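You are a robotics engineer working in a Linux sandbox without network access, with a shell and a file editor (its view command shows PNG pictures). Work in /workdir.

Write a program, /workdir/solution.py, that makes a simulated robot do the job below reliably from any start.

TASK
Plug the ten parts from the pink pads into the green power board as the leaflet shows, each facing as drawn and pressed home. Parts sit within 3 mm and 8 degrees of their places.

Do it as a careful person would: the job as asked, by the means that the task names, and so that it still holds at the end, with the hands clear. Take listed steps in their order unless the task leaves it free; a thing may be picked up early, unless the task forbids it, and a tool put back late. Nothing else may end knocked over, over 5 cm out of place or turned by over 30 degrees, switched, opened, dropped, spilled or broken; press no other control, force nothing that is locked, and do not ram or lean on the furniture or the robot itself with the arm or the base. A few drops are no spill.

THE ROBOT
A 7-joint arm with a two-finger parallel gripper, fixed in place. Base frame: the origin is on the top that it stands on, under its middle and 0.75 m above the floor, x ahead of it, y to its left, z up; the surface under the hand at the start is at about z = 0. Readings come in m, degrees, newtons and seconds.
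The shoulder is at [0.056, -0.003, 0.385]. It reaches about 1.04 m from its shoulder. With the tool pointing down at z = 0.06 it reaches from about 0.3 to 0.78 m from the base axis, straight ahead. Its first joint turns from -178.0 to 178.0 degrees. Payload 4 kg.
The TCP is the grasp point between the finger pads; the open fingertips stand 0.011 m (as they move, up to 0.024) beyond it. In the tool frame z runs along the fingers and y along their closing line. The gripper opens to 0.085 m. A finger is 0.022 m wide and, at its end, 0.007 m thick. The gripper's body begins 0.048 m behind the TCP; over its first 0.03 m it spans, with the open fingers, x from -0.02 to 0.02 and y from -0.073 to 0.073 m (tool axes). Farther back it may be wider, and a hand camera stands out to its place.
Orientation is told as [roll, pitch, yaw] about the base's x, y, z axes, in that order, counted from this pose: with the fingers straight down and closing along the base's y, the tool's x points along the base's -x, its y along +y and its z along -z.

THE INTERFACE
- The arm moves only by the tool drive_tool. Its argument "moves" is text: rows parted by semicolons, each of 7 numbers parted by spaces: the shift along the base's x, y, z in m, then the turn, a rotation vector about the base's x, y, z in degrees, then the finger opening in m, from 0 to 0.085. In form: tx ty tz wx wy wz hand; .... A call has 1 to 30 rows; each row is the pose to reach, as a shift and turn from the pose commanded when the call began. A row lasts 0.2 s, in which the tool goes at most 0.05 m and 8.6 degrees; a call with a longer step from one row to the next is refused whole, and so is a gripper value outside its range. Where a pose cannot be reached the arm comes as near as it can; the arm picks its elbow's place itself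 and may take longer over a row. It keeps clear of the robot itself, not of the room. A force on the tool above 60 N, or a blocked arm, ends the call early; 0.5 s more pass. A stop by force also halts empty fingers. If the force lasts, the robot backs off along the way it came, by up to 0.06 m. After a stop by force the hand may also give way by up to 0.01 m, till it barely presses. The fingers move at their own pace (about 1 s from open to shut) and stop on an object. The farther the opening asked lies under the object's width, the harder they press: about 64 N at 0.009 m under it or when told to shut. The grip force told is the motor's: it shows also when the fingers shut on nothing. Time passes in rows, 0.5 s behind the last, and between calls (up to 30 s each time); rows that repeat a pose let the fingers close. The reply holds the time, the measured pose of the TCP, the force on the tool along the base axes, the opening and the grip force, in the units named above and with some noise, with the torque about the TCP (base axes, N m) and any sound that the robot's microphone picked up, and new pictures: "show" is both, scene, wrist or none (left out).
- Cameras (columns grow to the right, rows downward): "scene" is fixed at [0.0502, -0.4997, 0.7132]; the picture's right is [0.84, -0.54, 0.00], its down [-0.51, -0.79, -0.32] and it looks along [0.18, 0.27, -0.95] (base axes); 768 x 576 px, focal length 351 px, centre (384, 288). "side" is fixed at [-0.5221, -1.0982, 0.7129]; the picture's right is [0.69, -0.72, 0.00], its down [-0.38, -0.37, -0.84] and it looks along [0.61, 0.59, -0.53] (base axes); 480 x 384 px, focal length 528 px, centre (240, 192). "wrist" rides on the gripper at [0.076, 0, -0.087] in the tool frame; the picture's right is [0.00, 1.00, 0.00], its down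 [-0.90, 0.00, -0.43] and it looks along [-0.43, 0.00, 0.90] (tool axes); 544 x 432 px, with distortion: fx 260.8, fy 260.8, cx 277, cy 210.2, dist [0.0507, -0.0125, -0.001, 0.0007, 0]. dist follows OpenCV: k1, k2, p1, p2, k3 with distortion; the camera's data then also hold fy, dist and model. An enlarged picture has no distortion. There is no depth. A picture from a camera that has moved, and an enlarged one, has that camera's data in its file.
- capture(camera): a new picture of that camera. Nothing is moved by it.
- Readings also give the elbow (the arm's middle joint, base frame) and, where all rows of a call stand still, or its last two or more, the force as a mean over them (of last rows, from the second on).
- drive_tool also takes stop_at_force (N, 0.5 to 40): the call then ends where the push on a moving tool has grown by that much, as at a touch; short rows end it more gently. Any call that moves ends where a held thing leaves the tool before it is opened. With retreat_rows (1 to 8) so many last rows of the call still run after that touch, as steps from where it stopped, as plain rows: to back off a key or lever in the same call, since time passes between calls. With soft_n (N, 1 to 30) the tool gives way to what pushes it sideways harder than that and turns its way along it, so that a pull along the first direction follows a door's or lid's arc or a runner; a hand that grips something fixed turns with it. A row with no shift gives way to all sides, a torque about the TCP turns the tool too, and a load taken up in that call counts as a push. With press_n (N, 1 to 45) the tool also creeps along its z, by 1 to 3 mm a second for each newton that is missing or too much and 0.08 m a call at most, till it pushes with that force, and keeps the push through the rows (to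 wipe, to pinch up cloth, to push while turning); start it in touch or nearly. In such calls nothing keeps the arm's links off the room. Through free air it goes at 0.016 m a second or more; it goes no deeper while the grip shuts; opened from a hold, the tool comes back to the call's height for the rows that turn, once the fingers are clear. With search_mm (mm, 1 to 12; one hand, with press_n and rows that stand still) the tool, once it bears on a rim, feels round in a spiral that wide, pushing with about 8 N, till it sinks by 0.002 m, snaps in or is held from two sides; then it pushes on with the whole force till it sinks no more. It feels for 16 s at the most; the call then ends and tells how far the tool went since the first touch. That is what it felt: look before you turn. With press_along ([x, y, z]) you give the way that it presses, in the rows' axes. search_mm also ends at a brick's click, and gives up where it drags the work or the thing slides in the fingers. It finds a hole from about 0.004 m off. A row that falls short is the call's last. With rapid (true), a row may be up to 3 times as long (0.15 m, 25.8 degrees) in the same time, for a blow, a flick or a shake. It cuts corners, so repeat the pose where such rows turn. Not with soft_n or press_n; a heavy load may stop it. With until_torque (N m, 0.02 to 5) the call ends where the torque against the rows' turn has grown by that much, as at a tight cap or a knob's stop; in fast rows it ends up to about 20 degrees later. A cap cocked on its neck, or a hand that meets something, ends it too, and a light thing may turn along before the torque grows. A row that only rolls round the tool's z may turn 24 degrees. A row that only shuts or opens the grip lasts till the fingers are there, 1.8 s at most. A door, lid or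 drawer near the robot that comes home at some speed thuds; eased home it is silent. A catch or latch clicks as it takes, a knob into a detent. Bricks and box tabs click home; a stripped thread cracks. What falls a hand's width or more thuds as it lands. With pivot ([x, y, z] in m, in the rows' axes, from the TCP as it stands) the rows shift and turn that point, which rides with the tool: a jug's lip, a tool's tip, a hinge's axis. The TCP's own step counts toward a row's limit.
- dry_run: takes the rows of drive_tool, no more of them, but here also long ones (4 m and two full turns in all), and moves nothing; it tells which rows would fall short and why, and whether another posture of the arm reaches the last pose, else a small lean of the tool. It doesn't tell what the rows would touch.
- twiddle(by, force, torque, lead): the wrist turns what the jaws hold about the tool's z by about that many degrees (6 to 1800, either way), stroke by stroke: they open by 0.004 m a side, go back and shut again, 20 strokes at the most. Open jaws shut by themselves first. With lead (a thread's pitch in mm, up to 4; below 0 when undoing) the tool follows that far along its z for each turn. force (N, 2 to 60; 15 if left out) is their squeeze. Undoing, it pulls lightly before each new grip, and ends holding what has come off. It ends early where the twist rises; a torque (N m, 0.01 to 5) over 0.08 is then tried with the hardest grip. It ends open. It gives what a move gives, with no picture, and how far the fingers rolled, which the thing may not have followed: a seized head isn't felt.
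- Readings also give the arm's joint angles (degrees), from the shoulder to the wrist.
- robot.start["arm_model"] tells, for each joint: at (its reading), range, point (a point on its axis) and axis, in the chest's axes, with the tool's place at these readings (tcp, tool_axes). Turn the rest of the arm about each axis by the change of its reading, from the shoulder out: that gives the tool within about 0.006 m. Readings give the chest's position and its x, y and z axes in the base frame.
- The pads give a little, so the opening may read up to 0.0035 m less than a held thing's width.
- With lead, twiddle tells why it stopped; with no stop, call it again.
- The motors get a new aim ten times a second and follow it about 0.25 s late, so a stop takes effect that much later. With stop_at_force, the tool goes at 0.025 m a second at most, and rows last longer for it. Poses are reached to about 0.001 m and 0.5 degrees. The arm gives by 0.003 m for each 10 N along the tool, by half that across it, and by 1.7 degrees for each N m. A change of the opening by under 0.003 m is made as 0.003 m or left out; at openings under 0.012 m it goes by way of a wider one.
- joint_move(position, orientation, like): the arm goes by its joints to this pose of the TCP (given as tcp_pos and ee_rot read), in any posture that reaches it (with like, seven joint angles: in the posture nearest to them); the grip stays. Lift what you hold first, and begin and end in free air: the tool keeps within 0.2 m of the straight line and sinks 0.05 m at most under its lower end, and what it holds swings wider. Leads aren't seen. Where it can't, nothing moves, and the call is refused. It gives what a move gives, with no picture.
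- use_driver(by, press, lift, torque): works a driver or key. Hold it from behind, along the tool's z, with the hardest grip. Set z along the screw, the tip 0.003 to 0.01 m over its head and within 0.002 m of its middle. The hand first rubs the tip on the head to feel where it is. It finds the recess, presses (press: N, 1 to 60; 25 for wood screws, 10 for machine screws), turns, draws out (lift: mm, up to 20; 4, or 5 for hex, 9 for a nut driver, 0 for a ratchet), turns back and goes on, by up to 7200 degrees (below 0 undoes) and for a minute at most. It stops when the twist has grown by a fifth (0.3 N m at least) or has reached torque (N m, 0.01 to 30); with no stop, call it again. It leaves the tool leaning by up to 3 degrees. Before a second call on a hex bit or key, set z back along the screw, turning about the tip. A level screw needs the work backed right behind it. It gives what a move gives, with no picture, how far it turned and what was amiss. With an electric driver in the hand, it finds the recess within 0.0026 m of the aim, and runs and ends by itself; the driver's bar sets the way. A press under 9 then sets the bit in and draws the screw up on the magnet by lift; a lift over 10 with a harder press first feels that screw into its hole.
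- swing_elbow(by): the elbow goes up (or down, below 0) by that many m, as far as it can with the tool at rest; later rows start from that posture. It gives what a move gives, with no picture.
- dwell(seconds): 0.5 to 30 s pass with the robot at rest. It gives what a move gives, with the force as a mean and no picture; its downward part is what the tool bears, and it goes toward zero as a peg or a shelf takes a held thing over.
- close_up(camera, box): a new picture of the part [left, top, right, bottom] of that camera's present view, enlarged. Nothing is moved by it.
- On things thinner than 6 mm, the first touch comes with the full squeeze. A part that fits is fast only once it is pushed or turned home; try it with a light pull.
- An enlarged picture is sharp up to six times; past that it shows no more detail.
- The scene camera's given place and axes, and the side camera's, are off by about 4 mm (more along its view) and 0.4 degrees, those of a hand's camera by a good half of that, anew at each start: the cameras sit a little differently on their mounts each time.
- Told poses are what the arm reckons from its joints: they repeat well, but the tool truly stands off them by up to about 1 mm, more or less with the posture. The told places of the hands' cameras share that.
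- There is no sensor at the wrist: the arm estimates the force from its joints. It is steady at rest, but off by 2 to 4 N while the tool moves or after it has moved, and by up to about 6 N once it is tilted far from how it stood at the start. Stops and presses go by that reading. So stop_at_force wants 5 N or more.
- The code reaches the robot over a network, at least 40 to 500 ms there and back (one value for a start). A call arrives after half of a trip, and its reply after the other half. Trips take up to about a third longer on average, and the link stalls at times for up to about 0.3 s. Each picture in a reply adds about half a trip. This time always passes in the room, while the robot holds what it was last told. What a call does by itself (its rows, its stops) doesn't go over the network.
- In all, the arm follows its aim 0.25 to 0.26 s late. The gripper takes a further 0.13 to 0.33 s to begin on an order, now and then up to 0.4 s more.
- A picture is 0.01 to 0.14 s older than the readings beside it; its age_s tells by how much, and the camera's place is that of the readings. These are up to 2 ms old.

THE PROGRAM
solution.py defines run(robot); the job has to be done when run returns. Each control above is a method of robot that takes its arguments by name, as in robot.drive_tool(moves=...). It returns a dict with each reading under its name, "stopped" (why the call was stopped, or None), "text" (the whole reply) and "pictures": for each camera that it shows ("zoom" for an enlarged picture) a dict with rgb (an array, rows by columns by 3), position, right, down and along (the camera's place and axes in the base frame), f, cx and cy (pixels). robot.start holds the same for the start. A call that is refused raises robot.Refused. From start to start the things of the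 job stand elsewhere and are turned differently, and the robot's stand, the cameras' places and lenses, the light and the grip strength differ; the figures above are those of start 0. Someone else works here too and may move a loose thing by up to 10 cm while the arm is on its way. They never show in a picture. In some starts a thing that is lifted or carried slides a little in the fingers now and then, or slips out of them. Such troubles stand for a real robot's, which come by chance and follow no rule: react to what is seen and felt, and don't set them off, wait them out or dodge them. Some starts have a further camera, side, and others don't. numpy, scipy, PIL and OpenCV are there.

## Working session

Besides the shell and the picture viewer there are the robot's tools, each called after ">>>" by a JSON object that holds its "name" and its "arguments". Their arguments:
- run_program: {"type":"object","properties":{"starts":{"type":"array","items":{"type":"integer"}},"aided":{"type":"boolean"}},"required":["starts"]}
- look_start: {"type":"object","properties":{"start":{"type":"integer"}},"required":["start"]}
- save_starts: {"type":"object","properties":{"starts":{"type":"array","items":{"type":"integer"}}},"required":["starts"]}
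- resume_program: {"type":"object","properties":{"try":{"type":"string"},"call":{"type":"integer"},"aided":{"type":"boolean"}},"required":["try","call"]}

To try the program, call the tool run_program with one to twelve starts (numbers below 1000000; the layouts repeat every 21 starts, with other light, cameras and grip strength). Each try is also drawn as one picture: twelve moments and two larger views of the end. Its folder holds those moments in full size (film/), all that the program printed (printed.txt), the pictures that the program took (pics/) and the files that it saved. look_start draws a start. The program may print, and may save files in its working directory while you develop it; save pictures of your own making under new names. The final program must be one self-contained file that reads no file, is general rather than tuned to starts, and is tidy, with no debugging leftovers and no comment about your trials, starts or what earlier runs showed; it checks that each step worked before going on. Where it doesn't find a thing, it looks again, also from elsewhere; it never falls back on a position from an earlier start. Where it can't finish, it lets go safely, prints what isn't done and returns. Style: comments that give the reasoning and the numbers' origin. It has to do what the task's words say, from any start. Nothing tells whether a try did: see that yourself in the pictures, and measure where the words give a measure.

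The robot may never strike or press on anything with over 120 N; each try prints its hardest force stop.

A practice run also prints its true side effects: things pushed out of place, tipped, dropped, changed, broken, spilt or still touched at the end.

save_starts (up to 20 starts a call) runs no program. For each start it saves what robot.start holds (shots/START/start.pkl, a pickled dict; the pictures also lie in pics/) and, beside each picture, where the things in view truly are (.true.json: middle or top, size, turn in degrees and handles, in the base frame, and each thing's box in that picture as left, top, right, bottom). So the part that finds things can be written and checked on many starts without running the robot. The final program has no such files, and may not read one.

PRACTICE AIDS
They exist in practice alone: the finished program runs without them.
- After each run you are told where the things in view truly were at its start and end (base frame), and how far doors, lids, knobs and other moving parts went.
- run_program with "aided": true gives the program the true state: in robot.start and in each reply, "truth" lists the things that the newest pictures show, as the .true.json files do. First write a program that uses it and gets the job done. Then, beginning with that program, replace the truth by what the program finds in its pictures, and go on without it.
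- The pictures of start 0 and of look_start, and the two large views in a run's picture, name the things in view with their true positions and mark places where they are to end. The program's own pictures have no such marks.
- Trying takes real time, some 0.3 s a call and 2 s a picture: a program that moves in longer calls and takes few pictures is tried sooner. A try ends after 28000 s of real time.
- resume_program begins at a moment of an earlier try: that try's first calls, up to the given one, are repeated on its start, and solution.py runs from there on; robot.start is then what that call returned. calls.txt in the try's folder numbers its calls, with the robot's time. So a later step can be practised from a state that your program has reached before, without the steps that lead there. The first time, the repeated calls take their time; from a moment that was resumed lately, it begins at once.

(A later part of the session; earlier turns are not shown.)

```bash
cd /workdir && cat src/h_bench.py
```

```text
# ----------------------------------------------------------------------------
# What is where on the bench
# ----------------------------------------------------------------------------

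BENCH = solids(((-2000, 2000), (-2000, 2000), (-50, 0)))
PLATFORM = solids(((-92, 115), (-140, 300), (0, 103)))  # that the arm stands on
# The leaflet leans back from the front edge of its foot, on two gussets that begin 60 mm from its ends.
FOOT = Shape([box(span(0, 420), span(0, 191), (0, 3), "grey")], pitch=5)
SHEET, LEANING = Shape([box(span(0, 420), (0, 3), (0, 297), "grey")], pitch=50), pose(turn(EX, -30), (0, -93, 3))
STAND = np.concatenate([FOOT.solids, solids((span(0, 300), span(0, 191), (0, 264))),
                        placed(LEANING, solids((span(0, 426), (-12, 16), (0, 300))))])
# The board with the space under its PCB, and its two capacitors.
BOARD_SOLIDS = np.concatenate([BOARD.solids, solids(
    (span(0, 200), span(0, 124), (-PCB_TOP, 0)), (span(-90, 8), span(0, 8), (0, 9)), (span(-30, 8), span(1, 8), (0, 9)))])
# Tools lie beside the row of pads and board, the taller the farther out, and then comes a shelf: (distance, height).
TOOLS_BEGIN = 115.0
CLUTTER = solids(*[((-1500, 1500), (side * out, side * 1500), (0, height)) for side in (1, -1)
                   for out, height in ((TOOLS_BEGIN, 32), (230, 95), (330, 200), (435, 1000))])
LEVEL = trust((100, 100, 0.5), (0.15, 0.15, 100))  # for things that stand flat on the bench


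@functools.cache
def resting_poses(kind):
    """The ways in which a part lies steadily on a level top at the origin, the most upright first."""
    corners, found = kind.shape.corners, []
    for plane in np.unique(ConvexHull(corners).equations.round(5), axis=0):
        down = plane[:3]
        R = turn(np.cross(down, -EZ) + 1e-6 * EX, slant(-down))
        T = pose(R, -(R @ kind.body) * [1, 1, 0] - plane[3] * EZ)
        points = carry(T, corners)
        footing = ConvexHull(points[points[:, 2] < 0.05, :2], qhull_options="QJ")
        if -footing.equations[:, 2].max() > 0.25 * carry(T, kind.body)[2]:  # it takes a tilt of 14 degrees to tip it
            found.append(T)
    return sorted(found, key=lambda T: -T[2, 2])


def settled(kind, T):
    """A part that is seen about flat on the bench or a pad lies exactly so; the views tell it to 1 mm only."""
    up = min((T[:3, :3] @ rest[2, :3] for rest in resting_poses(kind)), key=slant)
    middle = carry(T, kind.body)
    flat = shift(middle) @ pose(turn(np.cross(up, EZ), slant(up))) @ shift(-middle) @ T
    sink = min(carry(flat, kind.shape.corners)[:, 2].min() - np.array([0, PAD_TOP]), key=abs)
    return shift(-sink * EZ) @ flat if slant(up) < 5 and abs(sink) < 1.3 else T


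class Part:
    """One of the ten parts: its pose, if known, and whether it is home in its socket."""

    def __init__(self, socket):
        self.socket, self.kind, self.name = socket, socket.kind, f"{socket.kind.name} ({socket.label})"
        self.T, self.home, self.snapped = None, False, False
        self.last = None  # where it was last seen or felt
        self.mistaken = []  # places where something only looked like it from afar
        self.shoves = []  # from where, and which way, it has been shoved


class Bench:
    def __init__(self, arm):
        self.arm, self.parts = arm, [Part(socket) for socket in SOCKETS]
        self.board, self.pads, self.row, self.balance = None, [], None, np.ones(3)
        # Until the leaflet is found, the hand stays above its height everywhere.
        self.clutter, self.stand = solids(), solids(((-2000, 2000), (-2000, 2000), (0, 270)))
        self.calibrated = False
        self.doubt = False  # whether things may have been disturbed since the last survey

    def placed_parts(self, but):
        poses = ((p, self.board @ p.socket.home if p.home else p.T) for p in self.parts if p is not but)
        return [(part.kind, T) for part, T in poses if T is not None]

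    def plugged(self, board):
        return [(part.kind.shape, board @ part.socket.home) for part in self.parts if part.home]

    def shapes(self, but=None):
        return ([(pad.shape, T) for pad, T in self.pads] + [(BOARD, self.board)] * (self.board is not None)
                + [(kind.shape, T) for kind, T in self.placed_parts(but)])

    def things(self, but=None):
        """The solids of all that has been measured. What the fingers need not come near is grown by 1.5 mm."""
        shunned = np.concatenate([PLATFORM, self.stand] + [placed(T, kind.solids) for kind, T in self.placed_parts(but)])
        shunned[:, 4] += 1.5
        board = [] if self.board is None else [placed(self.board, BOARD_SOLIDS)]
        return np.concatenate([BENCH, shunned, *board] + [placed(T, pad.shape.solids) for pad, T in self.pads])

    def obstacles(self, but=None):
        return np.concatenate([self.things(but), self.clutter])

    def views(self, target, distance, width, count, but=None, load=solids(), views=()):
        """Add to the views, each from another side, until there are so many."""
        views = list(views)
        while len(views) < count:
            self.arm.face(target, distance, self.obstacles(), [v.T[:3, 3] for v in views], self.things(but), load)
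            views.append(self.arm.look(target, width))
        return views

    def overviews(self, places, load=solids()):
        """Wide views from high above these places along the row, as far as the arm gets there."""
        views = []
        for along in places:
            try:
                views += self.views(carry(self.row, (along, 0, 0)), 500, 1000, 1, load=load)
            except Slipped:
                raise
            except Mishap:
                continue
        return views

    def survey(self):
        """Find the leaflet, the board, the pads and the parts on and around them."""
        if self.row is None:
            self.find_row()
        # Looking down on both ends and on the middle of the row shows the leaflet wherever it is in the way.
        views = self.overviews((-300, -80, 80, 300))
        grid = level_grid(self.row[:3, 3], 800, 4, 3)
        pads = find_pads(views, grid)
        if len(pads) < 2:
            raise Mishap("the pads are not in sight")
        self.find_stand(views, grid)
        self.find_board(views)
        views = [self.views(T[:3, 3] + 10 * EZ, 300, 320, 2) for T in pads]
        before = [(part, part.T) for part in self.parts if not self.on_board(part)]
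        self.pads = []
        for part, _ in before:
            part.T = None
        self.pads = [self.measure_pad(*found) for found in zip(pads, views)]
        self.spot(sum(views, []))
        for part, T in before:  # what lies farther off than these views show gets its close look later
            if part.T is None and T is not None and self.is_vacant(T, part):
                part.T = T
        self.doubt = False

    def is_vacant(self, T, but):
        return all(np.linalg.norm((T - other)[:3, 3]) > 12 for _, other in self.placed_parts(but))

    def on_board(self, part):
        return part.T is not None and beyond(carry(inv(self.board), part.T[:3, 3]), BOARD.size[:2]) < 0

    def move_board(self, T):
        """What lies on the board moves with it."""
        for part in self.parts:
            if self.on_board(part):
                part.T = T @ inv(self.board) @ part.T
        self.board = T

    def find_row(self):
        """Find the two pads roughly: with the cameras as they stand, then from other places."""
        robot, grid = self.arm.robot, level_grid((0, 0), 900, 6, PAD_TOP)
        views = [View(picture) for picture in robot.start["pictures"].values()]
        start = heading(self.arm.T[:3, 3])
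        for swing in (0, 35, -35, 70, -70, 105, -105, 140, -140):
            pads = [T[:3, 3] for T in find_pads(views, grid)]
            if len(pads) == 2:
                self.row = pose(turn(EZ, heading(pads[1] - pads[0])), np.mean(pads, axis=0))
                self.clutter = placed(self.row, CLUTTER)
                return
            with contextlib.suppress(Mishap):
                views += self.views(turn(EZ, start + swing) @ (450 * EX), 480, 1000, 1)
            views.append(View(robot.capture(camera="scene")["pictures"]["scene"]))
        raise Mishap("the pads are not in sight")

    def find_stand(self, views, grid):
        """The leaflet stands beyond one end of the row and faces the reader's side, where the floor shows."""
        grey = hues(views, grid)[1]
        grey[beyond(grid - PLATFORM[0, 3], 2 * PLATFORM[0, 4, :2] + 60) < 0] = 0
        aside = carry(inv(self.row), grid)[..., 1]
        back = self.row[:3, 1] * np.subtract(*[np.nanmean(grey[np.abs(aside - y) < 60]) for y in (-230, 230)])
        for rough, score in rectangles(grey, grid, FOOT.size[:2], 10):
            along, aside, _ = np.abs(carry(inv(self.row), rough[:3, 3]))
            if score > 0.4 and along > 350 and aside < 130:  # it scores about 0.6, but so does the floor
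                starts = [rough @ pose(turn(EZ, 180 * (rough[:3, 1] @ back < 0) + yaw), (0, off, 0))
                          for yaw, off in ((0, 0), (6, 0), (-6, 0), (0, 20), (0, -20))]
                T, share = max((fit(FOOT, T, views, (16, 8, 4, 2), (T, 1000 * LEVEL), [(SHEET, T @ LEANING)]) for T in starts),
                               key=lambda found: found[1])
                if share > 0.5:
                    self.stand = placed(T, STAND)
                    return
        if not self.pads:  # once it is known, it is only followed
            raise Mishap("the leaflet is not in sight")

    def find_board(self, overviews, load=solids()):
        grid = level_grid(self.row[:3, 3], 360, 3, PCB_TOP - 4)
        candidates = rectangles(hues(overviews, grid)[1], grid, (212, 134), 4)
        for rough, _ in sorted(candidates, key=lambda c: np.linalg.norm(c[0][:3, 3] - self.row[:3, 3]) / 1000 - c[1]):
            rough = shift(PCB_TOP * EZ) @ rough
            views = self.views(rough[:3, 3], 270, 290, 2, load=load)
            # Glare beside the board can put the rough place off by 10 mm.
            starts = [rough @ pose(turn(EZ, half + yaw), (along, aside, 0))
                      for half, yaw, along, aside in itertools.product((0, 180), (-2, 2), (-6, 0, 6), range(-12, 13, 6))]
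            T, share = max((fit(BOARD, T, [view], (8, 5, 3, 1.5), (T, LEVEL / 25), self.plugged(T))
                            for T in starts for view in views), key=lambda found: found[1])
            if share > 0.4:
                self.move_board(T)
                return self.measure_board(views)
        raise Mishap("the board is not in sight")

    def measure_board(self, views):
        """Fit the board; the first time also find how the camera sits, since all views must agree on it."""
        arm = self.arm
        if not self.calibrated:
            views = self.views(self.board[:3, 3], 260, 270, 5, views=views)
        # A mount is off by about 2.5 mm and 0.25 degrees; one view is good to 0.3 mm and 0.17 degrees.
        loose = np.repeat([2.5, 0.004], 3) * (0.01 if self.calibrated else 1)

        def unknowns(x):
            return nudged(np.eye(4), x[:6]), nudged(levelled(self.board, PCB_TOP), np.r_[x[6:8], 0, 0, 0, x[8]])

        def errors(x):
            mount, board = unknowns(x)
            return np.concatenate([x[:6] / loose] + [difference(view.T @ mount @ T, board) / np.repeat([0.3, 0.003], 3)
                                                     for view, T in zip(views, seen)])

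        # At first the views may differ by more than a fit reaches; each round brings them closer.
        for _ in range(1 if self.calibrated else 3):
            seen = [inv(view.T) @ fit(BOARD, self.board, [view], (6, 4, 2.5, 1.2, 0.6), others=self.plugged(self.board))[0]
                    for view in views]
            mount, self.board = unknowns(least_squares(errors, np.zeros(9), loss="soft_l1", f_scale=2).x)
            arm.camera = arm.camera @ mount
            for view in views:
                view.T = view.T @ mount
        self.calibrated = True

    def measure_pad(self, rough, views):
        inner = carry(rough, level_grid((0, 0), 55, 3, PAD_TOP))
        self.balance = PINK / np.median([sample(view.rgb, view.project(inner)) for view in views], axis=(0, 1, 2))
        evidence = [Evidence(view, self.balance, rough[:3, 3], 0, self.shapes()) for view in views]
        options = []
        for pad, yaw in itertools.product(PADS, (0, 90, 180, 270)):
            T = rough @ pose(turn(EZ, yaw))
            T, share = fit(pad.shape, T, views, (10, 6, 3, 1.5), (T, LEVEL))
            # Empty seats tell by their edges which pad it is and how it lies, the others by the parts on them.
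            ratings = [sum(e.rate(kind.shape, T @ seat) for e in evidence) for kind, seat in pad.seats]
            options.append((share + 0.15 * sum(max(right / (area + 20), 0) for right, area in ratings), pad, T))
        _, pad, T = max(options, key=lambda option: option[0])
        return pad, levelled(T, 0)

    def follow_pads(self, place):
        """Keep up with a pad near this place that has been nudged by some millimetres."""
        for index, (pad, T) in enumerate(self.pads):
            if np.linalg.norm(T[:2, 3] - place[:2]) < 130:
                others = [(kind.shape, where) for kind, where in self.placed_parts(None)]
                now, share = fit(pad.shape, T, [self.arm.look(place, 220)], (8, 4, 2, 1), (T, LEVEL * 10), others)
                if share > 0.4 and np.linalg.norm(carry(now @ inv(T), place) - place) > 1.5:
                    self.pads[index] = pad, levelled(now, 0)

    def seated(self, part, near, within):
        """Starts for a fit: the part standing either way round in each of its seats, or its socket, near a point."""
        seats = [T @ seat for pad, T in self.pads for kind, seat in pad.seats if kind is part.kind]
        seats += [self.board @ part.socket.home] * (part.last is not None)
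        poses = [T @ pose(turn(EZ, yaw)) for T in seats for yaw in (0, 180) if np.linalg.norm(T[:2, 3] - near[:2]) < within]
        return [(T, (T, trust(0.8, 2))) for T in poses]

    def among_tools(self, places):
        """Some of the tools resemble parts, so what is seen there counts for less."""
        return np.abs(carry(inv(self.row), places)[..., 1]) > TOOLS_BEGIN

    def spot(self, views, wanted=None):
        """Look for all missing parts in wide views: in their seats, and wherever their colours gather."""
        middles = [view.on_level(view.size / 2, 13) for view in views]
        grid = level_grid(np.mean(middles, axis=0), 200 + np.ptp(middles, axis=0).max() / 2, 2, 13)
        grid[beyond(carry(inv(self.board), grid), BOARD.size[:2]) < 0, 2] = PCB_TOP + 9
        evidence = [Evidence(view, self.balance, middle, 0, self.shapes()) for view, middle in zip(views, middles)]
        # Of two like parts, the one that has not been handled has the first claim.
        for part in sorted(self.parts, key=lambda part: part.last is not None):
            if part.home or part.T is not None:
                continue
            kind, others = part.kind, self.shapes()
            heat = sum(e.heat(kind, grid) for e in evidence) * np.where(self.among_tools(grid), 0.5, 1)
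            places = [grid[cell] for cell in peaks(heat, kind.radius * 0.6, 5) if heat[cell] > 0.2 * heat.max()]
            trials = [(T[:3, 3], [(T, prior)]) for T, prior in self.seated(part, grid[0, 0], np.inf)]
            candidates = []
            for place, starts in trials + [(place, None) for place in places]:
                near = [e for e in evidence if e.view.inside(e.view.project(place))]
                if not near or any(np.linalg.norm(place[:2] - other[:2]) < 20 for other in part.mistaken):
                    continue
                # This is a lenient test, the more so in a seat and for the part that gets the strict close look next.
                share, match = (0.3, -0.4) if starts or part is wanted else (0.45, -0.1)
                starts = starts or [(T, None) for T in guesses(kind, near, shift(place - kind.shape.middle), anyhow(7), 4)]
                found = likeliest(kind, near, starts, others, 2)
                if found.share > (0.2 if found.right > 40 else share) and found.match > match and self.rests(part, found.T):
                    candidates.append((0.5 * min(found.match, 0.6) + found.share - 0.3 * self.among_tools(place), found.T))
                    if candidates[-1][0] > 0.9:
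                        break
            if candidates:
                part.T = max(candidates, key=lambda candidate: candidate[0])[1]
                for e in evidence:
                    e.leave_out(kind.shape, part.T)

    def rests(self, part, T):
        """Whether a part in this pose neither floats nor sinks into anything but a seat or a socket."""
        body, things = placed(T, part.kind.solids), self.things(part)
        return clearance(body, things)[0] < 4 and clearance(body[:-1], things)[0] > -4

    def inspect(self, part):
        """Measure a part from close by; tells whether it still is where it was last seen."""
        kind, rough, views = part.kind, part.T, []
        part.last, others = carry(rough, kind.shape.middle), self.shapes(part)
        for count in (2, 4):  # more views where glare or a neighbour leaves the first ones in doubt
            views = self.views(part.last, 190, 3 * kind.radius, count, but=part, views=views)
            evidence = [Evidence(view, self.balance, part.last, kind.radius + 3, others) for view in views]
            starts = [(T, None) for T in [rough, *guesses(kind, evidence, rough, anyhow(4))]]
            found = likeliest(kind, evidence, starts + self.seated(part, part.last, 12), others, 24)
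            if not 0.35 < found.share < 0.65 and (found.share < 0.5 or found.match > 0.1):
                break
        sure = found.share > 0.5 and found.share + found.match > 0.65 and found.area > 30 and self.rests(part, found.T)
        part.T = settled(kind, found.T) if sure else None
        return sure

    def locate(self, part):
        """Make sure of a part's pose: where it was, else on the pads, where it was last, and all over the work place."""
        def found(views=()):
            for _ in range(3):
                if part.T is None and views:
                    self.spot(views, part)
                if part.T is None:
                    return False
                # A part that turns up 8 mm or more from the middle of the pictures is measured once more.
                if self.inspect(part) and (np.linalg.norm(carry(part.T, part.kind.shape.middle) - part.last) < 8 or self.inspect(part)):
                    self.follow_pads(part.last)
                    return True
                part.mistaken.append(part.last)
            return False

        if not self.doubt and found():
            return
        lookouts = [] if part.last is None else [part.last * [1, 1, 0]]
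        lookouts += [carry(self.row, (along, aside, 0)) for aside in (0, 130, -130) for along in (0, 210, -210)]
        part.mistaken = []
        self.survey()
        if found():
            return
        for target in lookouts:
            try:
                if found(self.views(target + 10 * EZ, 300, 340, 2)):
                    return
            except Mishap:
                continue
        part.mistaken = []
        raise Lost(f"the {part.name} is nowhere in sight")

    def off_home(self, part, T):
        """For a pose of a part: where its pins' tips are from their home, its lean, and its turn from its facing."""
        S, tips = inv(self.board @ part.socket.home) @ T, -part.kind.plug_length * EZ
        return carry(S, tips) - tips, slant(S[:3, 2]), min(abs(heading((S @ R)[:3, 0])) for R in part.kind.turns)

    def shows_home(self, part, views):
        """Whether the views show the part within 2 mm and 5 degrees of its place; the task allows 3 and 8."""
        home = self.board @ part.socket.home
        T, share = fit(part.kind.shape, home, views, (2, 1.2, 0.6), (home, trust(0.3, 1.5)), self.shapes(part))
        return share > 0.4 and np.linalg.norm((T - home)[:3, 3]) < 2 and angle(inv(home) @ T) < 5
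```

```bash
cd /workdir && cat src/i_plan.py
```

```text
# ----------------------------------------------------------------------------
# Choosing a grasp that suits both the place where a part is and the place where it goes
# ----------------------------------------------------------------------------

HOVER = 35.0  # the tool stops this far over a grasp, and looks, before it goes down
LIFT = 45.0  # and rises this far with a part that it has picked
MARGIN = 0.7  # the least gap beside the fingers: about what the tool misses its place by
FAIR = 4.2  # the cost of a fair grasp; the best cost about 2
STEEPEST = 63.0  # degrees that the tool may lean before the gripper's body meets the bench


class Grasp:
    """The tool's pose G in the part's axes; bite is how deep the gripped faces lie inside the pads' outline."""

    def __init__(self, G, width, bite):
        self.G, self.width, self.bite, self.opening = G, width, bite, width + 6
        self.solids = np.concatenate([hand(width)[:6], hand(self.opening)])


def way_out(tool):
    """The steepest way up that keeps the open fingers on both sides of the part."""
    return unit(EZ - tool[:3, 1] * tool[2, 1])


def hover_posture(bench, tool, near=None):
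    """A posture over the tool's pose from which the arm can go straight down to it, or None."""
    joints = bench.arm.joints
    for q in (joints.posture(tool, wish) for wish in (near, None)):
        if q is not None and clearance(joints.bulk(q, solids()), bench.obstacles())[0] >= 10:
            q = joints.follow(q, shift(HOVER * way_out(tool)) @ tool)
            if q is not None:
                return q
    return None


class Family:
    """The grasps that close on one block of a part with the tool turned by R: a place for the TCP makes one of them."""

    def __init__(self, kind, axis, block, cost, R):
        self.kind, self.axis, self.block, self.cost, self.R, self.width = kind, axis, block, cost, R, np.ptp(block[axis])

    def grasps(self):
        """The places for the TCP, their bites and costs, and how far they grip beside the line of a push."""
        middle, half, R = self.block.mean(1), np.ptp(self.block, axis=1) / 2, self.R
        face = np.array(list(itertools.product(*[np.linspace(-h, h, 11) if k != self.axis else [0] for k, h in enumerate(half)])))
        x, _, z = (face @ R).T
        most = 2 * round(x.max() / 2) + 8
        aside, depth = (grid.reshape(-1, 1) for grid in np.meshgrid(np.arange(-most, most + 1, 2),
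                                                                    np.arange(z.min() + 1.5, z.max() + 6, 0.3)))
        inside = np.minimum(11 - np.abs(x - aside), depth - z)  # a pad is 22 mm wide
        bite, touched = inside.max(1), np.clip(inside, 0, 1)
        beside = (middle + touched @ face / (touched.sum(1, keepdims=True) + 1e-9))[:, :2] * (np.arange(2) != self.axis)
        cost = 10 / np.clip(bite, 0.1, 6) + 0.6 * (1 - touched.mean(1)) + 0.02 * np.abs(aside[:, 0])
        places = middle + aside * R[:, 0] + (depth - fingertip(self.width)) * R[:, 2]
        free = clearance(placed(pose(R), hand(self.width + 2.4)), self.kind.solids, places) > MARGIN
        return [values[(bite >= 1.8) & free] for values in (places, bite, cost, np.linalg.norm(beside, axis=1))]


@functools.cache
def families(kind):
    """One for each hold, either way round, and every 5 degrees about its axis."""
    found = []
    for (axis, block, cost), side, pitch in itertools.product(kind.holds, (1, -1), range(0, 360, 5)):
        y = side * np.eye(3)[axis]
        z = turn(y, pitch) @ (EY if axis == 2 else EZ)
        found.append(Family(kind, axis, block, cost, np.array([np.cross(y, z), y, z]).T))
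    return found


class Site:
    """A pose of a part among the other things, and what grasps cost there.

    In a seat or a socket its pins have to be threaded; in a socket it is pushed as well.
    """

    def __init__(self, bench, part, T, cost=0.0, threaded=False, pushed=False):
        self.bench, self.things, self.T, self.cost = bench, bench.things(part), T, cost
        self.threaded, self.pushed = threaded, pushed
        leans = np.degrees(np.arccos(np.clip([-T[2, :3] @ family.R[:, 2] for family in families(part.kind)], -1, 1)))
        self.leans = {family: lean for family, lean in zip(families(part.kind), leans) if lean < STEEPEST}
        self.strain, self.crowding = functools.cache(self.strain), functools.cache(self.crowding)

    def strain(self, family):
        """The cost of the tool's turn."""
        tool = self.T @ pose(family.R, family.block.mean(1) - 20 * family.R[:, 2])
        cost = self.cost + (self.leans[family] / 45) ** 2 + 0.5 * self.bench.arm.joints.best(tool)[1]
        # The leaflet's place is known least well, so the hand had better keep 20 mm off it, also as it rises.
        gaps = clearance(placed(tool, hand(family.width)), self.bench.stand, np.outer((0, LIFT), EZ), 20)
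        cost += 1.5 * (1 - max(gaps.min(), 0) / 20) ** 2
        # The pins and the holes are seen best from about 30 degrees aside.
        glance = slant(tool[:3, :3] @ (CAMERA[:3, 3] - 24 * EZ))
        return cost + self.threaded * (family.cost + ((glance - 30) / 45) ** 2)

    def crowding(self, family):
        """The cost of each of a family's grasps for the little room that it has, and for its weakness."""
        places, bites, _, beside = family.grasps
        T = shift(-1.2 * self.pushed * EZ) @ self.T  # the fingers get that much lower when they push
        there, shifts = placed(T @ pose(family.R), Grasp(None, family.width, 0).solids), places @ T[:3, :3].T
        gaps = np.minimum(clearance(there, self.things, shifts, 3), clearance(there[12:], self.bench.clutter, shifts, 3))
        # A push that passes beside the gripped patch turns the part in the fingers. A part that topples
        # cannot be let go and pressed afterwards, so its grasp has to bear the whole push.
        weakness = (beside / 4) ** 2 + family.kind.topples * (8 / bites) ** 2 if self.pushed else (beside / 28) ** 2
        return np.where(gaps > MARGIN, 0.12 * (3 - gaps) ** 2 + weakness, np.inf)

    def admits(self, grasp):
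        """Whether the hand can come down to a grasp, and rise from there."""
        tool = self.T @ grasp.G
        there = placed(tool, grasp.solids)
        return (clearance(there, self.things, np.outer(np.arange(3, HOVER + 1, 4), way_out(tool))).min() > MARGIN
                and clearance(there, self.bench.stand, np.outer(np.arange(0, LIFT + 1, 5), EZ)).min() > 2
                and hover_posture(self.bench, tool) is not None)


def choose_grasp(start, goals):
    """The best (cost, grasp, goal) for taking a part from one site to one of some others; cost inf if there is none."""
    options = [(start.strain(family) + goal.strain(family), family, goal)
               for goal in goals for family in goal.leans if family in start.leans and len(family.grasps[0])]
    best = np.inf, None, None
    for strain, family, goal in sorted(options, key=lambda option: option[0]):
        places, bites, costs, _ = family.grasps
        costs = strain + costs + start.crowding(family)
        if costs.min() < best[0]:
            costs += goal.crowding(family)
            grasp = Grasp(pose(family.R, places[costs.argmin()]), family.width, bites[costs.argmin()])
            if costs.min() < best[0] and start.admits(grasp) and goal.admits(grasp):
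                best = costs.min(), grasp, goal
        if strain + 10 / 6 > best[0]:
            break
    return best


def free_places(bench, part, rest):
    """Poses, on the pads between their seats, in which a part can be put down; the nearer pad first."""
    things, near = bench.things(part), bench.arm.T if part.T is None else part.T
    pads = sorted((T for _, T in bench.pads), key=lambda T: np.linalg.norm((T - near)[:2, 3]))
    for (x, y), pad in itertools.product(((0, 20), (-46, -52), (46, -52), (0, 50), (0, -12)), pads):
        poses = [pad @ pose(turn(EZ, yaw), (x, y, PAD_TOP)) @ rest for yaw in range(0, 360, 45)]
        yield from (T for T in poses if clearance(placed(shift(4 * EZ) @ T, part.kind.solids), things)[0] > 3.5)


def propped_places(bench, part):
    """Poses in which a flat part stands on a long edge with its face against a seat; alone it would fall over."""
    things, (_, edge, face) = bench.things(part), part.kind.shape.hi.max(0)
    for (pad, T), yaw, flip in itertools.product(bench.pads, range(0, 360, 90), (0, 180)):
        for kind, seat in pad.seats:
            side = (0, pad.SEAT_SIZES[kind][yaw % 180 == 0] / 2 + face + 1.5, PAD_TOP + edge - SEAT_TOP)
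            place = T @ seat @ pose(turn(EZ, yaw)) @ pose(turn(EY, flip) @ turn(EX, 90), side)
            if clearance(placed(shift(2 * EZ) @ place, part.kind.solids), things)[0] > 1:
                yield place


def free_seats(bench, part):
    """The poses in which a part that goes in either way round can be stood in a seat of its own."""
    seats = [T @ seat for pad, T in bench.pads for kind, seat in pad.seats if kind is part.kind]
    return [seat @ S for seat in seats for S in part.kind.turns if len(part.kind.turns) > 1 and bench.is_vacant(seat, part)]


def stopovers(bench, part):
    """Where a part may be put down on its way, and how far it may fall there; that leaves the fingers more room."""
    rests = resting_poses(part.kind)
    for rest in rests:
        if len(rests) == 2 and slant(rest[:3, 2]) > 170:  # a flat part, which lies only on its pins or its face
            yield from ((place, 4) for place in propped_places(bench, part))
        yield from ((place, 8) for place in free_places(bench, part, rest))


def plan(bench, part):
    """A grasp for the part and the site to take it to: its socket, or a better place to grasp it. Else None, None."""
    socket = [Site(bench, part, bench.board @ part.socket.home @ S, 0, True, True) for S in part.kind.turns]
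    seats = [Site(bench, part, T, 0, True) for T in free_seats(bench, part)]
    stops = [(Site(bench, part, place), Site(bench, part, shift(fall * EZ) @ place, 2)) for place, fall in stopovers(bench, part)
             if np.linalg.norm((place - part.T)[:3, 3]) > 8 or angle(inv(place) @ part.T) > 20]  # not as it lies already

    def leg(site, goals):
        cost, *step = choose_grasp(site, goals)
        return (cost / FAIR) ** 2, *step

    from_seat = 2 + (leg(Site(bench, part, seats[0].T), socket)[0] if seats else np.inf)

    @functools.cache
    def way(site, most):
        """The best way on from a site with so many stopovers on the pads at most. Each costs 2, and a fair grasp 1."""
        best = leg(site, socket)
        if best[0] > from_seat:
            cost, *step = leg(site, seats)
            best = min(best, (cost + from_seat, *step), key=lambda option: option[0])
        for count, stop in enumerate(stops * (most > 0)):
            if best[0] < 2 * most + 0.5 + count / 100:  # the longer the search, the less particular
                break
            if most > 1 or way(stop[0], 0)[0] + 2 < best[0]:
                cost, *step = leg(site, stop)
                if cost + 2 < best[0] and cost + 2 + way(stop[0], most - 1)[0] < best[0]:
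                    best = cost + 2 + way(stop[0], most - 1)[0], *step
        return best

    start = Site(bench, part, part.T)
    if leg(start, [start])[0] < np.inf:
        for most in (1, 2, 3):
            cost, *step = way(start, most)
            if cost < np.inf:
                return step
    return None, None


def shoving_pose(bench, part, T, stroke):
    """For a part in the pose T: where the closed fingertips start to shove it, and their free run up to it. Or None."""
    things, body, way = bench.things(part), placed(T, part.kind.solids), unit(stroke)
    start = np.r_[carry(T, part.kind.body)[:2], carry(T, part.kind.shape.corners)[:, 2].min() + 1.5]
    tip = np.array(list(itertools.product(np.linspace(-11, 11, 12), np.linspace(-7.4, 7.4, 8), [fingertip(0)])))
    backs = np.arange(0, 50, 0.5)
    for lean, yaw, azimuth in itertools.product((0, 15, 30), (90, 270, 0, 180), range(0, 360, 45)):
        R = turn(EZ, heading(way)) @ turn(turn(EZ, azimuth) @ EX, lean) @ turn(EZ, yaw) @ TOOL_DOWN
        low = tip @ R.T
        low = low[low[:, 2] < low[:, 2].min() + 1]  # this much of the tips is aimed at the part's middle
        tool = pose(R, start - np.r_[low.mean(0)[:2], low[:, 2].min()])
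        there, down = placed(tool, hand(0)), np.outer(range(0, 36, 4), way_out(tool))
        gaps = clearance(there, body, (down - backs[:, None, None] * way).reshape(-1, 3)).reshape(len(backs), -1)
        back = backs[(gaps.min(1) > 1.5).argmax()]
        # They have to meet its body, not just its pins, even if they come out 1.5 mm too high.
        run = back - backs[clearance(there, body[:-1], 1.5 * EZ - backs[:, None] * way) < 0].max(initial=-np.inf)
        if not 0 < run < 12:
            continue
        shifts = np.r_[down, np.linspace(0 * way, stroke + run * way, 12)] - back * way
        if (min(clearance(there, things, shifts).min(), clearance(there[6:], bench.clutter, shifts).min()) > 1
                and all(hover_posture(bench, shift(step) @ tool) is not None for step in shifts[[0, -1]])):
            return shift(-back * way) @ tool, run
    return None


def plan_shove(bench, part):
    """How to shove a part that is hemmed in to where it can be grasped: the tool's pose, its free run and the stroke. Or None."""
    # The part's height is measured to 1 mm only; that of what it lies on is known.
    lowest = carry(part.T, part.kind.shape.corners)[:, 2].min()
    floor = min((0, PAD_TOP, SEAT_TOP, PCB_TOP), key=lambda level: abs(level - lowest))
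    T = shift(np.clip(floor - lowest, -2, 2) * EZ) @ part.T
    things, body, middle = bench.things(part), placed(T, part.kind.solids), carry(T, part.kind.body)
    footing = np.array([(*(middle[:2] + corner), floor - 1.5) for corner in itertools.product((-5, 5), repeat=2)])
    options = []
    for azimuth, length in itertools.product(range(0, 360, 15), (15, 25, 35)):
        stroke = turn(EZ, azimuth) @ (length * EX)
        gaps = clearance(body, things, np.linspace(0 * stroke, stroke, 12) + 1.5 * EZ)
        # The part must neither run into anything nor fall off what it lies on.
        if gaps.min() < min(gaps[0], 0.5) - 0.1 or clearance(solids([span(0, 1)] * 3), things, footing + stroke).max() > 0:
            continue
        # It turns on the way by an amount that is not known, so it should have room at any turn.
        ends = [Site(bench, part, shift(middle + stroke) @ pose(turn(EZ, yaw)) @ shift(-middle) @ T) for yaw in (-25, 0, 25)]
        cost = sum(min(choose_grasp(end, [end])[0], 20) for end in ends)
        # It had better go away from the tools, and not the way that it would not go before.
        cost += 0.2 * max(abs(carry(inv(bench.row), middle + stroke)[1]) - TOOLS_BEGIN, 0)
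        cost += 10 * sum(np.linalg.norm(place - T[:3, 3]) < 6 and way @ unit(stroke) > 0.8 for place, way in part.shoves)
        options.append((cost, stroke))
    for _, stroke in sorted(options, key=lambda option: option[0]):
        start = shoving_pose(bench, part, T, stroke)
        if start is not None:
            return *start, stroke
    return None
```

```bash
cd /workdir && sed -n 1,270p src/j_job.py
```

```text
# ----------------------------------------------------------------------------
# The job
# ----------------------------------------------------------------------------

TOUCH = 7.0  # N; the force reading is off by up to 4 N while the tool moves
HARDEST = 47.0  # N; push fits take 45 at the most, and the robot stops by itself at 60
ROUNDS = 12  # of looking and acting for one part, before the next has its turn


class Job:
    """held is the pose, in the tool's axes, of the part in the grasp; gripped is where it last came to sit."""

    def __init__(self, robot):
        self.arm = Arm(robot)
        self.bench = Bench(self.arm)
        self.part = self.grasp = self.held = self.gripped = self.edges = None

    def load(self):
        return solids() if self.held is None else placed(self.held, self.part.kind.solids)

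    def in_view(self):
        """The shapes that hide things from the hand camera: the fingers and what they hold."""
        fingers = Shape([box(*np.c_[middle - half, middle + half], "black") for *_, middle, half in hand(self.arm.gap)[:6]], pitch=50)
        return [(fingers, self.arm.T)] + ([] if self.held is None else [(self.part.kind.shape, self.arm.T @ self.held)])

    def screens(self):
        """These, and the parts that stand on the board and the pads."""
        return self.in_view() + [(kind.shape, T) for kind, T in self.bench.placed_parts(None)]

    def hover(self, tool):
        q = hover_posture(self.bench, tool, self.arm.q)
        if q is None:
            raise Mishap("the place is out of reach")
        self.arm.travel(q, self.bench.obstacles(), self.load())

    def lower(self, way, pace=1.0):
        """Move on slowly by that vector; tells whether nothing was touched."""
        return self.arm.glide(shift(way) @ self.arm.aim, pace, stop_at_force=TOUCH)

    def rise(self, way):
        """Start slowly, since pins may still be in their holes."""
        self.arm.glide(shift(10 * unit(way)) @ self.arm.T, 3)
        self.arm.glide(shift(way - 10 * unit(way)) @ self.arm.aim, 10)

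    def let_go(self):
        self.part.T, self.held = self.arm.T @ self.held, None
        self.arm.grip(self.grasp.opening)
        self.rise(HOVER * way_out(self.arm.T))

    def pick(self, grasp):
        arm, part, kind = self.arm, self.part, self.part.kind
        arm.grip(grasp.opening)
        self.hover(part.T @ grasp.G)
        # A last look shows that the part is still there, and takes out this posture's own error.
        view = arm.look(carry(part.T, kind.shape.middle), 3 * kind.radius)
        T, share = fit(kind.shape, part.T, [view], (1.5, 1, 0.6), (part.T, trust((0.5, 0.5, 0.2), 1)),
                       self.bench.shapes(part) + self.in_view())
        if share < 0.4:
            raise Mishap(f"the {part.name} is not where it was")
        tool, out = T @ grasp.G, way_out(T @ grasp.G)
        reached = arm.glide(shift(18 * out) @ tool, 5, stop_at_force=TOUCH)
        if reached:
            arm.settle(shift(18 * out) @ tool)
            reached = self.lower(-18 * out, 1.5) or (arm.T[:3, 3] - tool[:3, 3]) @ out < 1.2
        if not reached:
            self.rise(HOVER * out)
            raise Mishap(f"the fingers met something over the {part.name}")
        if not arm.stopped:
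            arm.settle(tool, [out])
        arm.grip(0)
        # The fingers centre the part and square it to their faces; only the rest of their miss remains.
        miss = difference(inv(tool) @ arm.T, np.eye(4)) * [1, 0, 1, 0, 1, 0]
        self.held = self.gripped = inv(grasp.G @ nudged(np.eye(4), miss))
        self.grasp, self.edges, part.T = grasp, np.nan, None
        if not self.holding():
            self.let_go()
            raise Mishap(f"the fingers did not close on the {part.name} as they should")
        with contextlib.suppress(Unseen):  # it cannot have slid yet, so later pictures are held against this one
            self.watch_part()
        self.draw_out()

    def comes_free(self, shape, where, height):
        """Lift the held part a little; tells whether the pad or board that its pins were in stayed behind.

        These are so light that they would come along before the force reading showed it.
        """
        pins = (self.arm.T @ self.held)[:3, 3]
        self.arm.glide(shift(height * EZ) @ self.arm.aim, 2)
        view, others = self.arm.look(pins, 220), self.screens()
        _, stayed = fit(shape, where, [view], (4, 2, 1), (where, LEVEL), others)
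        now, share = max((fit(shape, S, [view], (8, 4, 2, 1), (S, trust(3, 6)), others)
                          for S in (where, shift(0.8 * height * EZ) @ where)), key=lambda found: found[1])
        # A fit that is free to lean meets up to a tenth more of the edges by chance.
        return share < stayed + 0.12 or carry(now @ inv(where), pins)[2] - pins[2] < height / 2

    def draw_out(self):
        """Lift the part. Pins that lean in a seat or a socket jam there, so it is set upright first."""
        arm, bench, T = self.arm, self.bench, self.arm.T @ self.held
        holes = [(pad.shape, where, seat) for pad, where in bench.pads for _, seat in pad.seats]
        holes += [(BOARD, bench.board, socket.home) for socket in SOCKETS]
        shape, where, hole = min(holes, key=lambda h: np.linalg.norm((h[1] @ h[2] - T)[:3, 3]))
        if np.linalg.norm((where @ hole - T)[:3, 3]) > 6 or slant(T[:3, 2]) > 12:
            return self.rise(LIFT * EZ)
        pins, upright = carry(T, -3 * EZ), turn(np.cross(T[:3, 2], EZ), slant(T[:3, 2]))
        start, aside = arm.T, np.cross(where[:3, 3] - pins, EZ)
        for lean in (0, 2, -2, 4, -4):
            arm.glide(shift(pins) @ pose(turn(aside, lean) @ upright) @ shift(-pins) @ start, 2)
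            if self.comes_free(shape, where, 15):
                return self.rise((LIFT - 15) * EZ)
        arm.glide(start, 2)
        self.let_go()
        raise Mishap(f"the {self.part.name} sticks where it is")

    def holding(self):
        """The pads give by up to 3.5 mm."""
        return self.arm.squeeze > 5 and max(self.grasp.width - 3.8, 1) < self.arm.gap < self.grasp.width + 1.5

    def cross_edges(self, view, screens):
        """How far the picture's edges lie off those of the held part that run across it; nan where there are none."""
        shape, T = self.part.kind.shape, self.arm.T @ self.held
        found, edges = Matches(shape, T, view, 1.0, screens), np.full(len(shape.core), np.nan)
        gap, _, met = found.gaps(T, 0.3)
        edges[found.index] = np.where((met > 0.3) & (np.abs(found.normal[:, 1]) > 0.7), gap, np.nan)
        return edges

    def watch_part(self, pushed=False):
        """Measure how the part sits in the fingers now.

        One picture tells its distance to 1 mm only, so each fit is tied to a way in which the part can have
        got there: it stayed, it slid along the fingers, or it was driven up or tipped between the pads.
        """
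        arm, kind = self.arm, self.part.kind
        if not self.holding():
            raise Slipped(f"the {self.part.name} is no longer in the fingers")
        T, last = arm.T @ self.gripped, arm.T @ self.held
        screens = self.in_view()[:1] + [(pad.shape, where) for pad, where in self.bench.pads]
        middle = carry(T, kind.shape.middle)
        view = arm.look(middle, 3 * kind.radius + 10)
        evidence = [Evidence(view, self.bench.balance, middle, kind.radius + 5, screens)]
        _, y, z = arm.T[:3, :3].T
        patch = carry(arm.T, (fingertip(arm.gap) - self.grasp.bite / 2) * EZ)
        slide, lift = np.r_[z, 0, 0, 0], np.r_[way_out(arm.T), 0, 0, 0]
        tip = np.radians(np.r_[np.cross(y, T[:3, 3] - patch), y])
        sight = np.r_[unit(middle - view.T[:3, 3]), 0, 0, 0]
        scatter = np.diag([0.4] * 3 + [np.radians(0.6)] * 3) - 0.35 * np.outer(sight, sight)

        def tried(S, *ways):
            spread = np.vstack(ways)
            return Sighting(kind, evidence, S, screens, (S, np.linalg.inv(spread.T @ spread)))

        def merit(found):
            # A pose must not gain by turning its faint edges out of sight.
            now, before = (Matches(kind.shape, S, view, 0.6, screens).length.sum() + 5 for S in (found.T, T))
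            step = difference(found.T @ shift(kind.body), T @ shift(kind.body))
            return (found.share * min(now / before, 1) + 0.3 * found.match
                    - 0.01 * np.linalg.norm(step[:3]) - 0.3 * np.linalg.norm(step[3:]))

        def best(favourite, others, margin):
            return max(favourite, *others, key=lambda found: merit(found) + margin * (found is favourite))

        found = stayed = tried(T, scatter)
        # All these ways move the part up or down in the picture. A change of light leaves over 40 % of its edges in place.
        known = np.isfinite(self.edges).sum()
        if (np.abs(self.cross_edges(view, screens) - self.edges) < 0.1).sum() <= 0.4 * known:
            slides = np.arange(0, self.grasp.bite + 2.5, 2)
            if known and not pushed:  # held against the last picture, a slide shows to 0.2 mm
                near, *farther = (tried(nudged(last, mm * slide), 0.4 * scatter, 1.5 * slide) for mm in slides)
                slid = best(near, farther, 0.06)
                if (slid.T - last)[:3, 3] @ z > 0.75:
                    found = best(slid, [stayed], 0.08)
            others = [tried(nudged(T, mm * slide), scatter, 1.5 * slide, 3 * tip) for mm in slides]
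            others += [tried(nudged(T, mm * lift + degrees * tip), scatter, 1.5 * lift, 4 * tip)
                       for mm in (0, 2.5, 5) for degrees in (-20, -10, 0, 10, 20) if pushed]
            found = best(found, others, 0 if pushed else 0.12)  # without a push a part seldom tips
            if found.share < 0.35:
                raise Unseen(f"the {self.part.name} does not show in the fingers as it should")
        self.held = inv(arm.T) @ found.T
        self.edges = self.cross_edges(view, screens)
        if found is not stayed:
            self.gripped = self.held

    def watch(self, shape, T, place):
        """Measure the board or a pad around a place on it, from where the hand is; they are loose and may have moved."""
        view = self.arm.look(place, 190)
        for reaches in ((2, 1.2, 0.6), (8, 5, 3, 1.5, 0.6)):
            now, share = fit(shape, T, [view], reaches, (T, LEVEL), self.screens())
            if share > 0.35:
                return now
        raise Moved(f"the {'board' if shape is BOARD else 'pad'} is not where it was")

    def watch_board(self):
        board = levelled(self.bench.board, PCB_TOP)
        self.bench.move_board(self.watch(BOARD, board, carry(board, self.part.socket.home[:3, 3])))

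    def height(self):
        """How far the held part is above home."""
        return self.bench.off_home(self.part, self.arm.T @ self.held)[0][2]

    def is_on_rim(self, force):
        """Pins in their holes sink by 1 mm under a light push. On the rim they don't, or the part tips in the fingers."""
        if force > 20:
            with contextlib.suppress(Unseen):
                self.watch_part(pushed=True)
        depth, lean = self.part.kind.plug_length - self.height(), slant((self.arm.T @ self.held)[:3, 2])
        return force > np.interp(depth, (0.2, 0.6, 1.1), (10, 15, HARDEST)) or lean > 7

    def push(self, lowest, idle):
        """Push down in steps of about 5 N until the part snaps in or the tool is at its lowest, then ease off.

        Tells the force, counted from the idle reading.
        """
        arm, force = self.arm, 0
        arm.snapped = False
        while not (arm.snapped or force > HARDEST or arm.T[2, 3] < lowest):
            if not arm.glide(shift(-2.4 * EZ) @ arm.aim, 1.2):
                break
            force = arm.force[2] - idle
            if self.held is not None and not arm.snapped and self.is_on_rim(force):
                break
        for _ in range(3):
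            if arm.T[2, 3] - arm.aim[2, 3] > 1.2:
                arm.glide(shift((arm.T[2, 3] - arm.aim[2, 3]) * EZ) @ arm.aim, 3)
        self.part.snapped = arm.snapped
        return force

    def approaches(self, home, watch):
        """Hold the pins just over their holes, a little differently each time, and yield the tool's pose for home.

        watch measures from where the hand is, and tells the part's home anew.
        """
        arm, length = self.arm, self.part.kind.plug_length
        self.watch_part()
        self.hover(home @ inv(self.held))
        home = watch()
        self.watch_part()
        arm.glide(shift((length + 8) * EZ) @ home @ inv(self.held), 5, stop_at_force=TOUCH)
        # The holes catch pins that are up to 0.8 mm off. One camera tells least well how far things
        # are, so after a miss try nearer and farther first.
        for along, across in ((0, 0), (0, 0), (0.8, 0), (-0.8, 0), (0, 0.8), (0, -0.8), (1.6, 0), (-1.6, 0)):
            home = watch()
            self.watch_part()
            tool = home @ inv(self.held)
            if clearance(placed(tool, hand(self.grasp.width)), self.bench.things())[0] < 0:
                raise Mishap(f"the {self.part.name} has slid too far in the fingers")
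            sight = unit((arm.T[:3, :3] @ (CAMERA[:3, 3] - 24 * EZ)) * [1, 1, 0])
            over = shift(along * sight + across * np.cross(EZ, sight) + (length + 1.8) * EZ) @ tool
            if arm.glide(over, 2.4, stop_at_force=TOUCH):
                arm.settle(over, point=carry(self.held, -length * EZ))
                yield tool
            else:
                arm.glide(shift(8 * EZ) @ arm.T, 2)
        raise Mishap(f"the pins of the {self.part.name} do not find their holes")

    def insert(self, facing):
        """Bring the held part's pins into the socket, push it home and let go."""
        arm, bench, part, length = self.arm, self.bench, self.part, self.part.kind.plug_length

        def watch():
            self.watch_board()
            return bench.board @ part.socket.home @ facing

        in_vain = 0
        for tool in self.approaches(bench.board @ part.socket.home @ facing, watch):
            force = self.push(tool[2, 3] - 3, arm.force[2])
            if part.snapped:
                return self.let_go()
            with contextlib.suppress(Mishap):  # the hand must not go anywhere before the part is known to be free
                self.watch_part(pushed=True)
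            # A part that is in its holes but takes more than the grip can push is left there to be pressed.
            upright = slant((arm.T @ self.held)[:3, 2]) < 6 and not part.kind.topples
```

```bash
cd /workdir && sed -n 271,490p src/j_job.py
```

```text
            if force > 25 and upright and 1.5 < self.height() < length - 1:
                return self.let_go()
            pushed = arm.aim
            if not self.comes_free(BOARD, bench.board, np.clip(length + 8 - self.height(), 10, 16)):
                arm.glide(pushed, 2)  # it is fast, though no snap was heard
                return self.let_go()
            in_vain += force > HARDEST - 7
            if in_vain == 3:  # then it cannot sit in the fingers as it seems to
                raise Mishap(f"the {part.name} does not go in")

    def stand(self, seat):
        """Stand the held part in a seat, which takes no force, and let go."""
        arm, length = self.arm, self.part.kind.plug_length
        pad, where = min(self.bench.pads, key=lambda pad: np.linalg.norm((pad[1] - seat)[:3, 3]))

        def watch():
            return self.watch(pad.shape, where, seat[:3, 3]) @ inv(where) @ seat

        for tool in self.approaches(seat, watch):
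            self.lower((tool[2, 3] + 0.5 - arm.aim[2, 3]) * EZ)
            self.watch_part(pushed=True)
            T = arm.T @ self.held
            if T[2, 3] - seat[2, 3] < length / 2 and np.linalg.norm(carry(inv(seat) @ T, -length * EZ)[:2]) < 2.5:
                return self.let_go()
            arm.glide(shift(10 * EZ) @ arm.T, 2)

    def press(self):
        """Press a part that stands in its socket home with the closed fingertips."""
        arm, bench, part = self.arm, self.bench, self.part
        options = []
        for yaw in (90, 270, 0, 180):  # the seam between the fingers had better cross the part's long top edges
            R = turn(EZ, yaw) @ TOOL_DOWN
            G = part.socket.home @ pose(R, part.kind.crown + fingertip(0) * EZ)
            if clearance(placed(bench.board @ G, hand(0)), bench.things(part))[0] > MARGIN:
                options.append((arm.joints.best(bench.board @ G, arm.q)[1] + 2 * (yaw % 180 == 0), G))
        if not options:
            raise Mishap(f"the fingers find no room on the {part.name}")
        G = min(options, key=lambda option: option[0])[1]
        # A flat part that leans has the pins of its high end on the rim; a drag towards its low end frees them.
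        drag = 3 * unit(part.T[:3, 2] * [1, 1, 0]) * (slant(part.T[:3, 2]) > 3 and part.kind.crown[2] < 10)
        arm.grip(0)
        self.hover(bench.board @ G)
        self.watch_board()
        arm.settle(shift(18 * EZ) @ bench.board @ G)
        idle = arm.force[2]
        self.lower(-18 * EZ)
        arm.glide(shift(drag - 2 * EZ) @ arm.aim, 1)
        self.push((bench.board @ G)[2, 3] - 3, idle)
        self.rise(HOVER * EZ)

    def put_down(self, place):
        self.hover(place @ inv(self.held))
        with contextlib.suppress(Unseen):
            self.watch_part()
        over = shift(8 * EZ) @ place @ inv(self.held)
        if not self.arm.glide(over, 5, stop_at_force=TOUCH):
            self.rise(HOVER * EZ)
            raise Mishap(f"something lies where the {self.part.name} was to go")
        self.arm.settle(over)
        self.lower(-12 * EZ)
        self.let_go()

    def shove(self, tool, run, stroke):
        arm, out = self.arm, way_out(tool)
        self.part.shoves.append((self.part.T[:3, 3], unit(stroke)))
        arm.grip(0)
        self.hover(tool)
        if self.lower(-HOVER * out, 2.5):
            arm.settle(tool, [out])
            before = arm.T
            self.lower(stroke + run * unit(stroke), 2)
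            self.part.T = shift(unit(stroke) * max(np.linalg.norm((arm.T - before)[:3, 3]) - run, 0)) @ self.part.T
            arm.glide(shift(-1.5 * unit(stroke) + 3 * out) @ arm.T, 2)
        self.rise(HOVER * out)

    def make_room(self):
        """Shove a part that the fingers cannot get round to where they can, or else set a neighbour farther off."""
        bench, part, place = self.bench, self.part, self.part.T[:3, 3]
        shove = plan_shove(bench, part)
        if shove:
            return self.shove(*shove)
        loose = [other for other in bench.parts if other is not part and not other.home and other.T is not None]
        for other in sorted(loose, key=lambda other: np.linalg.norm(other.T[:3, 3] - place)):
            if np.linalg.norm(other.T[:3, 3] - place) < 60 and bench.inspect(other):
                goals = [Site(bench, other, shift(fall * EZ) @ T) for T, fall in stopovers(bench, other)
                         if np.linalg.norm(T[:3, 3] - place) > 90]
                _, grasp, goal = choose_grasp(Site(bench, other, other.T), goals)
                if grasp:
                    self.part = other
                    self.pick(grasp)
                    return self.put_down(goal.T)
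        raise Lost(f"the fingers find no room at the {part.name}")

    def set_aside(self, put, places):
        """Put the held part in the first of these places that its grasp allows and that proves to be free."""
        tried = []
        for place in places:
            # Fingers that are shut have nothing between them.
            if self.held is None or self.arm.gap < 1 or len(tried) == 3:
                return
            tool = place @ inv(self.held)
            if (all(np.linalg.norm((place - other)[:2, 3]) > 25 for other in tried) and slant(-tool[:3, 2]) < STEEPEST
                    and clearance(placed(tool, self.grasp.solids), self.bench.obstacles())[0] > 0
                    and hover_posture(self.bench, tool) is not None):
                tried.append(place)
                with contextlib.suppress(Mishap):
                    put(place)

    def recover(self):
        """Free the hand and get it clear, whatever went wrong: into a seat, onto a pad, or else straight down."""
        arm, bench, part = self.arm, self.bench, self.part
        arm.aim = arm.T
        if self.held is not None:
            if arm.T[2, 3] < 110:  # its pins may be in their holes
                with contextlib.suppress(Mishap):
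                    self.rise(20 * EZ)
            rests = [*resting_poses(part.kind), shift(part.kind.plug_length * EZ)]
            self.set_aside(self.stand, free_seats(bench, part))
            self.set_aside(self.put_down, (T for rest in rests for T in free_places(bench, part, rest)))
        if self.held is not None and arm.gap >= 1:
            with contextlib.suppress(Mishap):
                self.lower(-arm.T[2, 3] * EZ, 5)
                self.let_go()
        if self.held is not None:
            part.last, self.held = arm.T[:3, 3], None
        with contextlib.suppress(Mishap):
            if arm.T[2, 3] < 110:
                self.rise(HOVER * way_out(arm.T))

    def carry_in(self):
        """Take the part from where it is seen to its socket, or to where it is better to grasp."""
        bench, part = self.bench, self.part
        grasp, goal = plan(bench, part)
        if grasp is None:
            return self.make_room()
        facing = inv(bench.board @ part.socket.home) @ goal.T
        self.pick(grasp)
        if not goal.pushed:
            return self.stand(goal.T) if goal.threaded else self.put_down(goal.T)
        try:
            self.insert(facing)
        except Moved:
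            self.rise(HOVER * EZ)
            bench.find_board(bench.overviews((-80, 80), self.load()), self.load())
            self.insert(facing)

    def plug_in(self, part):
        """Work on a part until it is home. Each round begins by looking where it is and how it lies."""
        bench, presses, losses = self.bench, 0, 0
        for _ in range(ROUNDS):
            self.part = part
            try:
                bench.locate(part)
                tips, lean, twist = bench.off_home(part, part.T)
                if np.linalg.norm(tips) < 1.5 and lean < 5 and twist < 5 and (part.snapped or presses):
                    part.home = True
                    return
                if np.linalg.norm(tips[:2]) < 2.5 and tips[2] < part.kind.plug_length + 3 and lean < 25 and twist < 10 and presses < 2:
                    presses += 1
                    self.press()
                else:
                    presses, part.snapped = 0, False
                    self.carry_in()
                if part.snapped:
                    self.watch_board()
                    part.home = bench.shows_home(part, [self.arm.look(part.T[:3, 3], 4 * part.kind.radius)])
                    if part.home:
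                        return
            except (Mishap, ValueError, cv2.error) as mishap:  # the last two come from pictures that show nothing of use
                losses += isinstance(mishap, Lost)
                if losses == 2:
                    return print(mishap)
                print(f"{mishap}; looking again")
                self.recover()
                bench.doubt = True

    def check(self):
        """Look the whole board over from two sides; a part that does not show at home is open again."""
        bench = self.bench
        bench.find_board(bench.overviews((-80, 80)))
        views = bench.views(bench.board[:3, 3], 230, 240, 2)
        for part in bench.parts:
            if part.home and not bench.shows_home(part, views):
                part.T, part.home = bench.board @ part.socket.home, False

    def work(self):
        bench = self.bench
        for attempt in range(3):
            try:
                bench.survey()
                break
            except Mishap as mishap:
                print(f"{mishap}; looking again")
                bench.row = None
        else:
            return
        for _ in range(3):
            for part in bench.parts:
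                if not part.home:
                    self.plug_in(part)
            with contextlib.suppress(Mishap):
                self.check()
            if all(part.home for part in bench.parts):
                return


def run(robot):
    job = Job(robot)
    try:
        job.work()
    except Exception as error:  # whatever it is, the hand still has to let go
        print(f"Stopped by {error!r}")
    job.recover()
    missing = [part.name for part in job.bench.parts if not part.home]
    print("Not plugged in: " + ", ".join(missing) if missing else "All ten parts are plugged in.")
```

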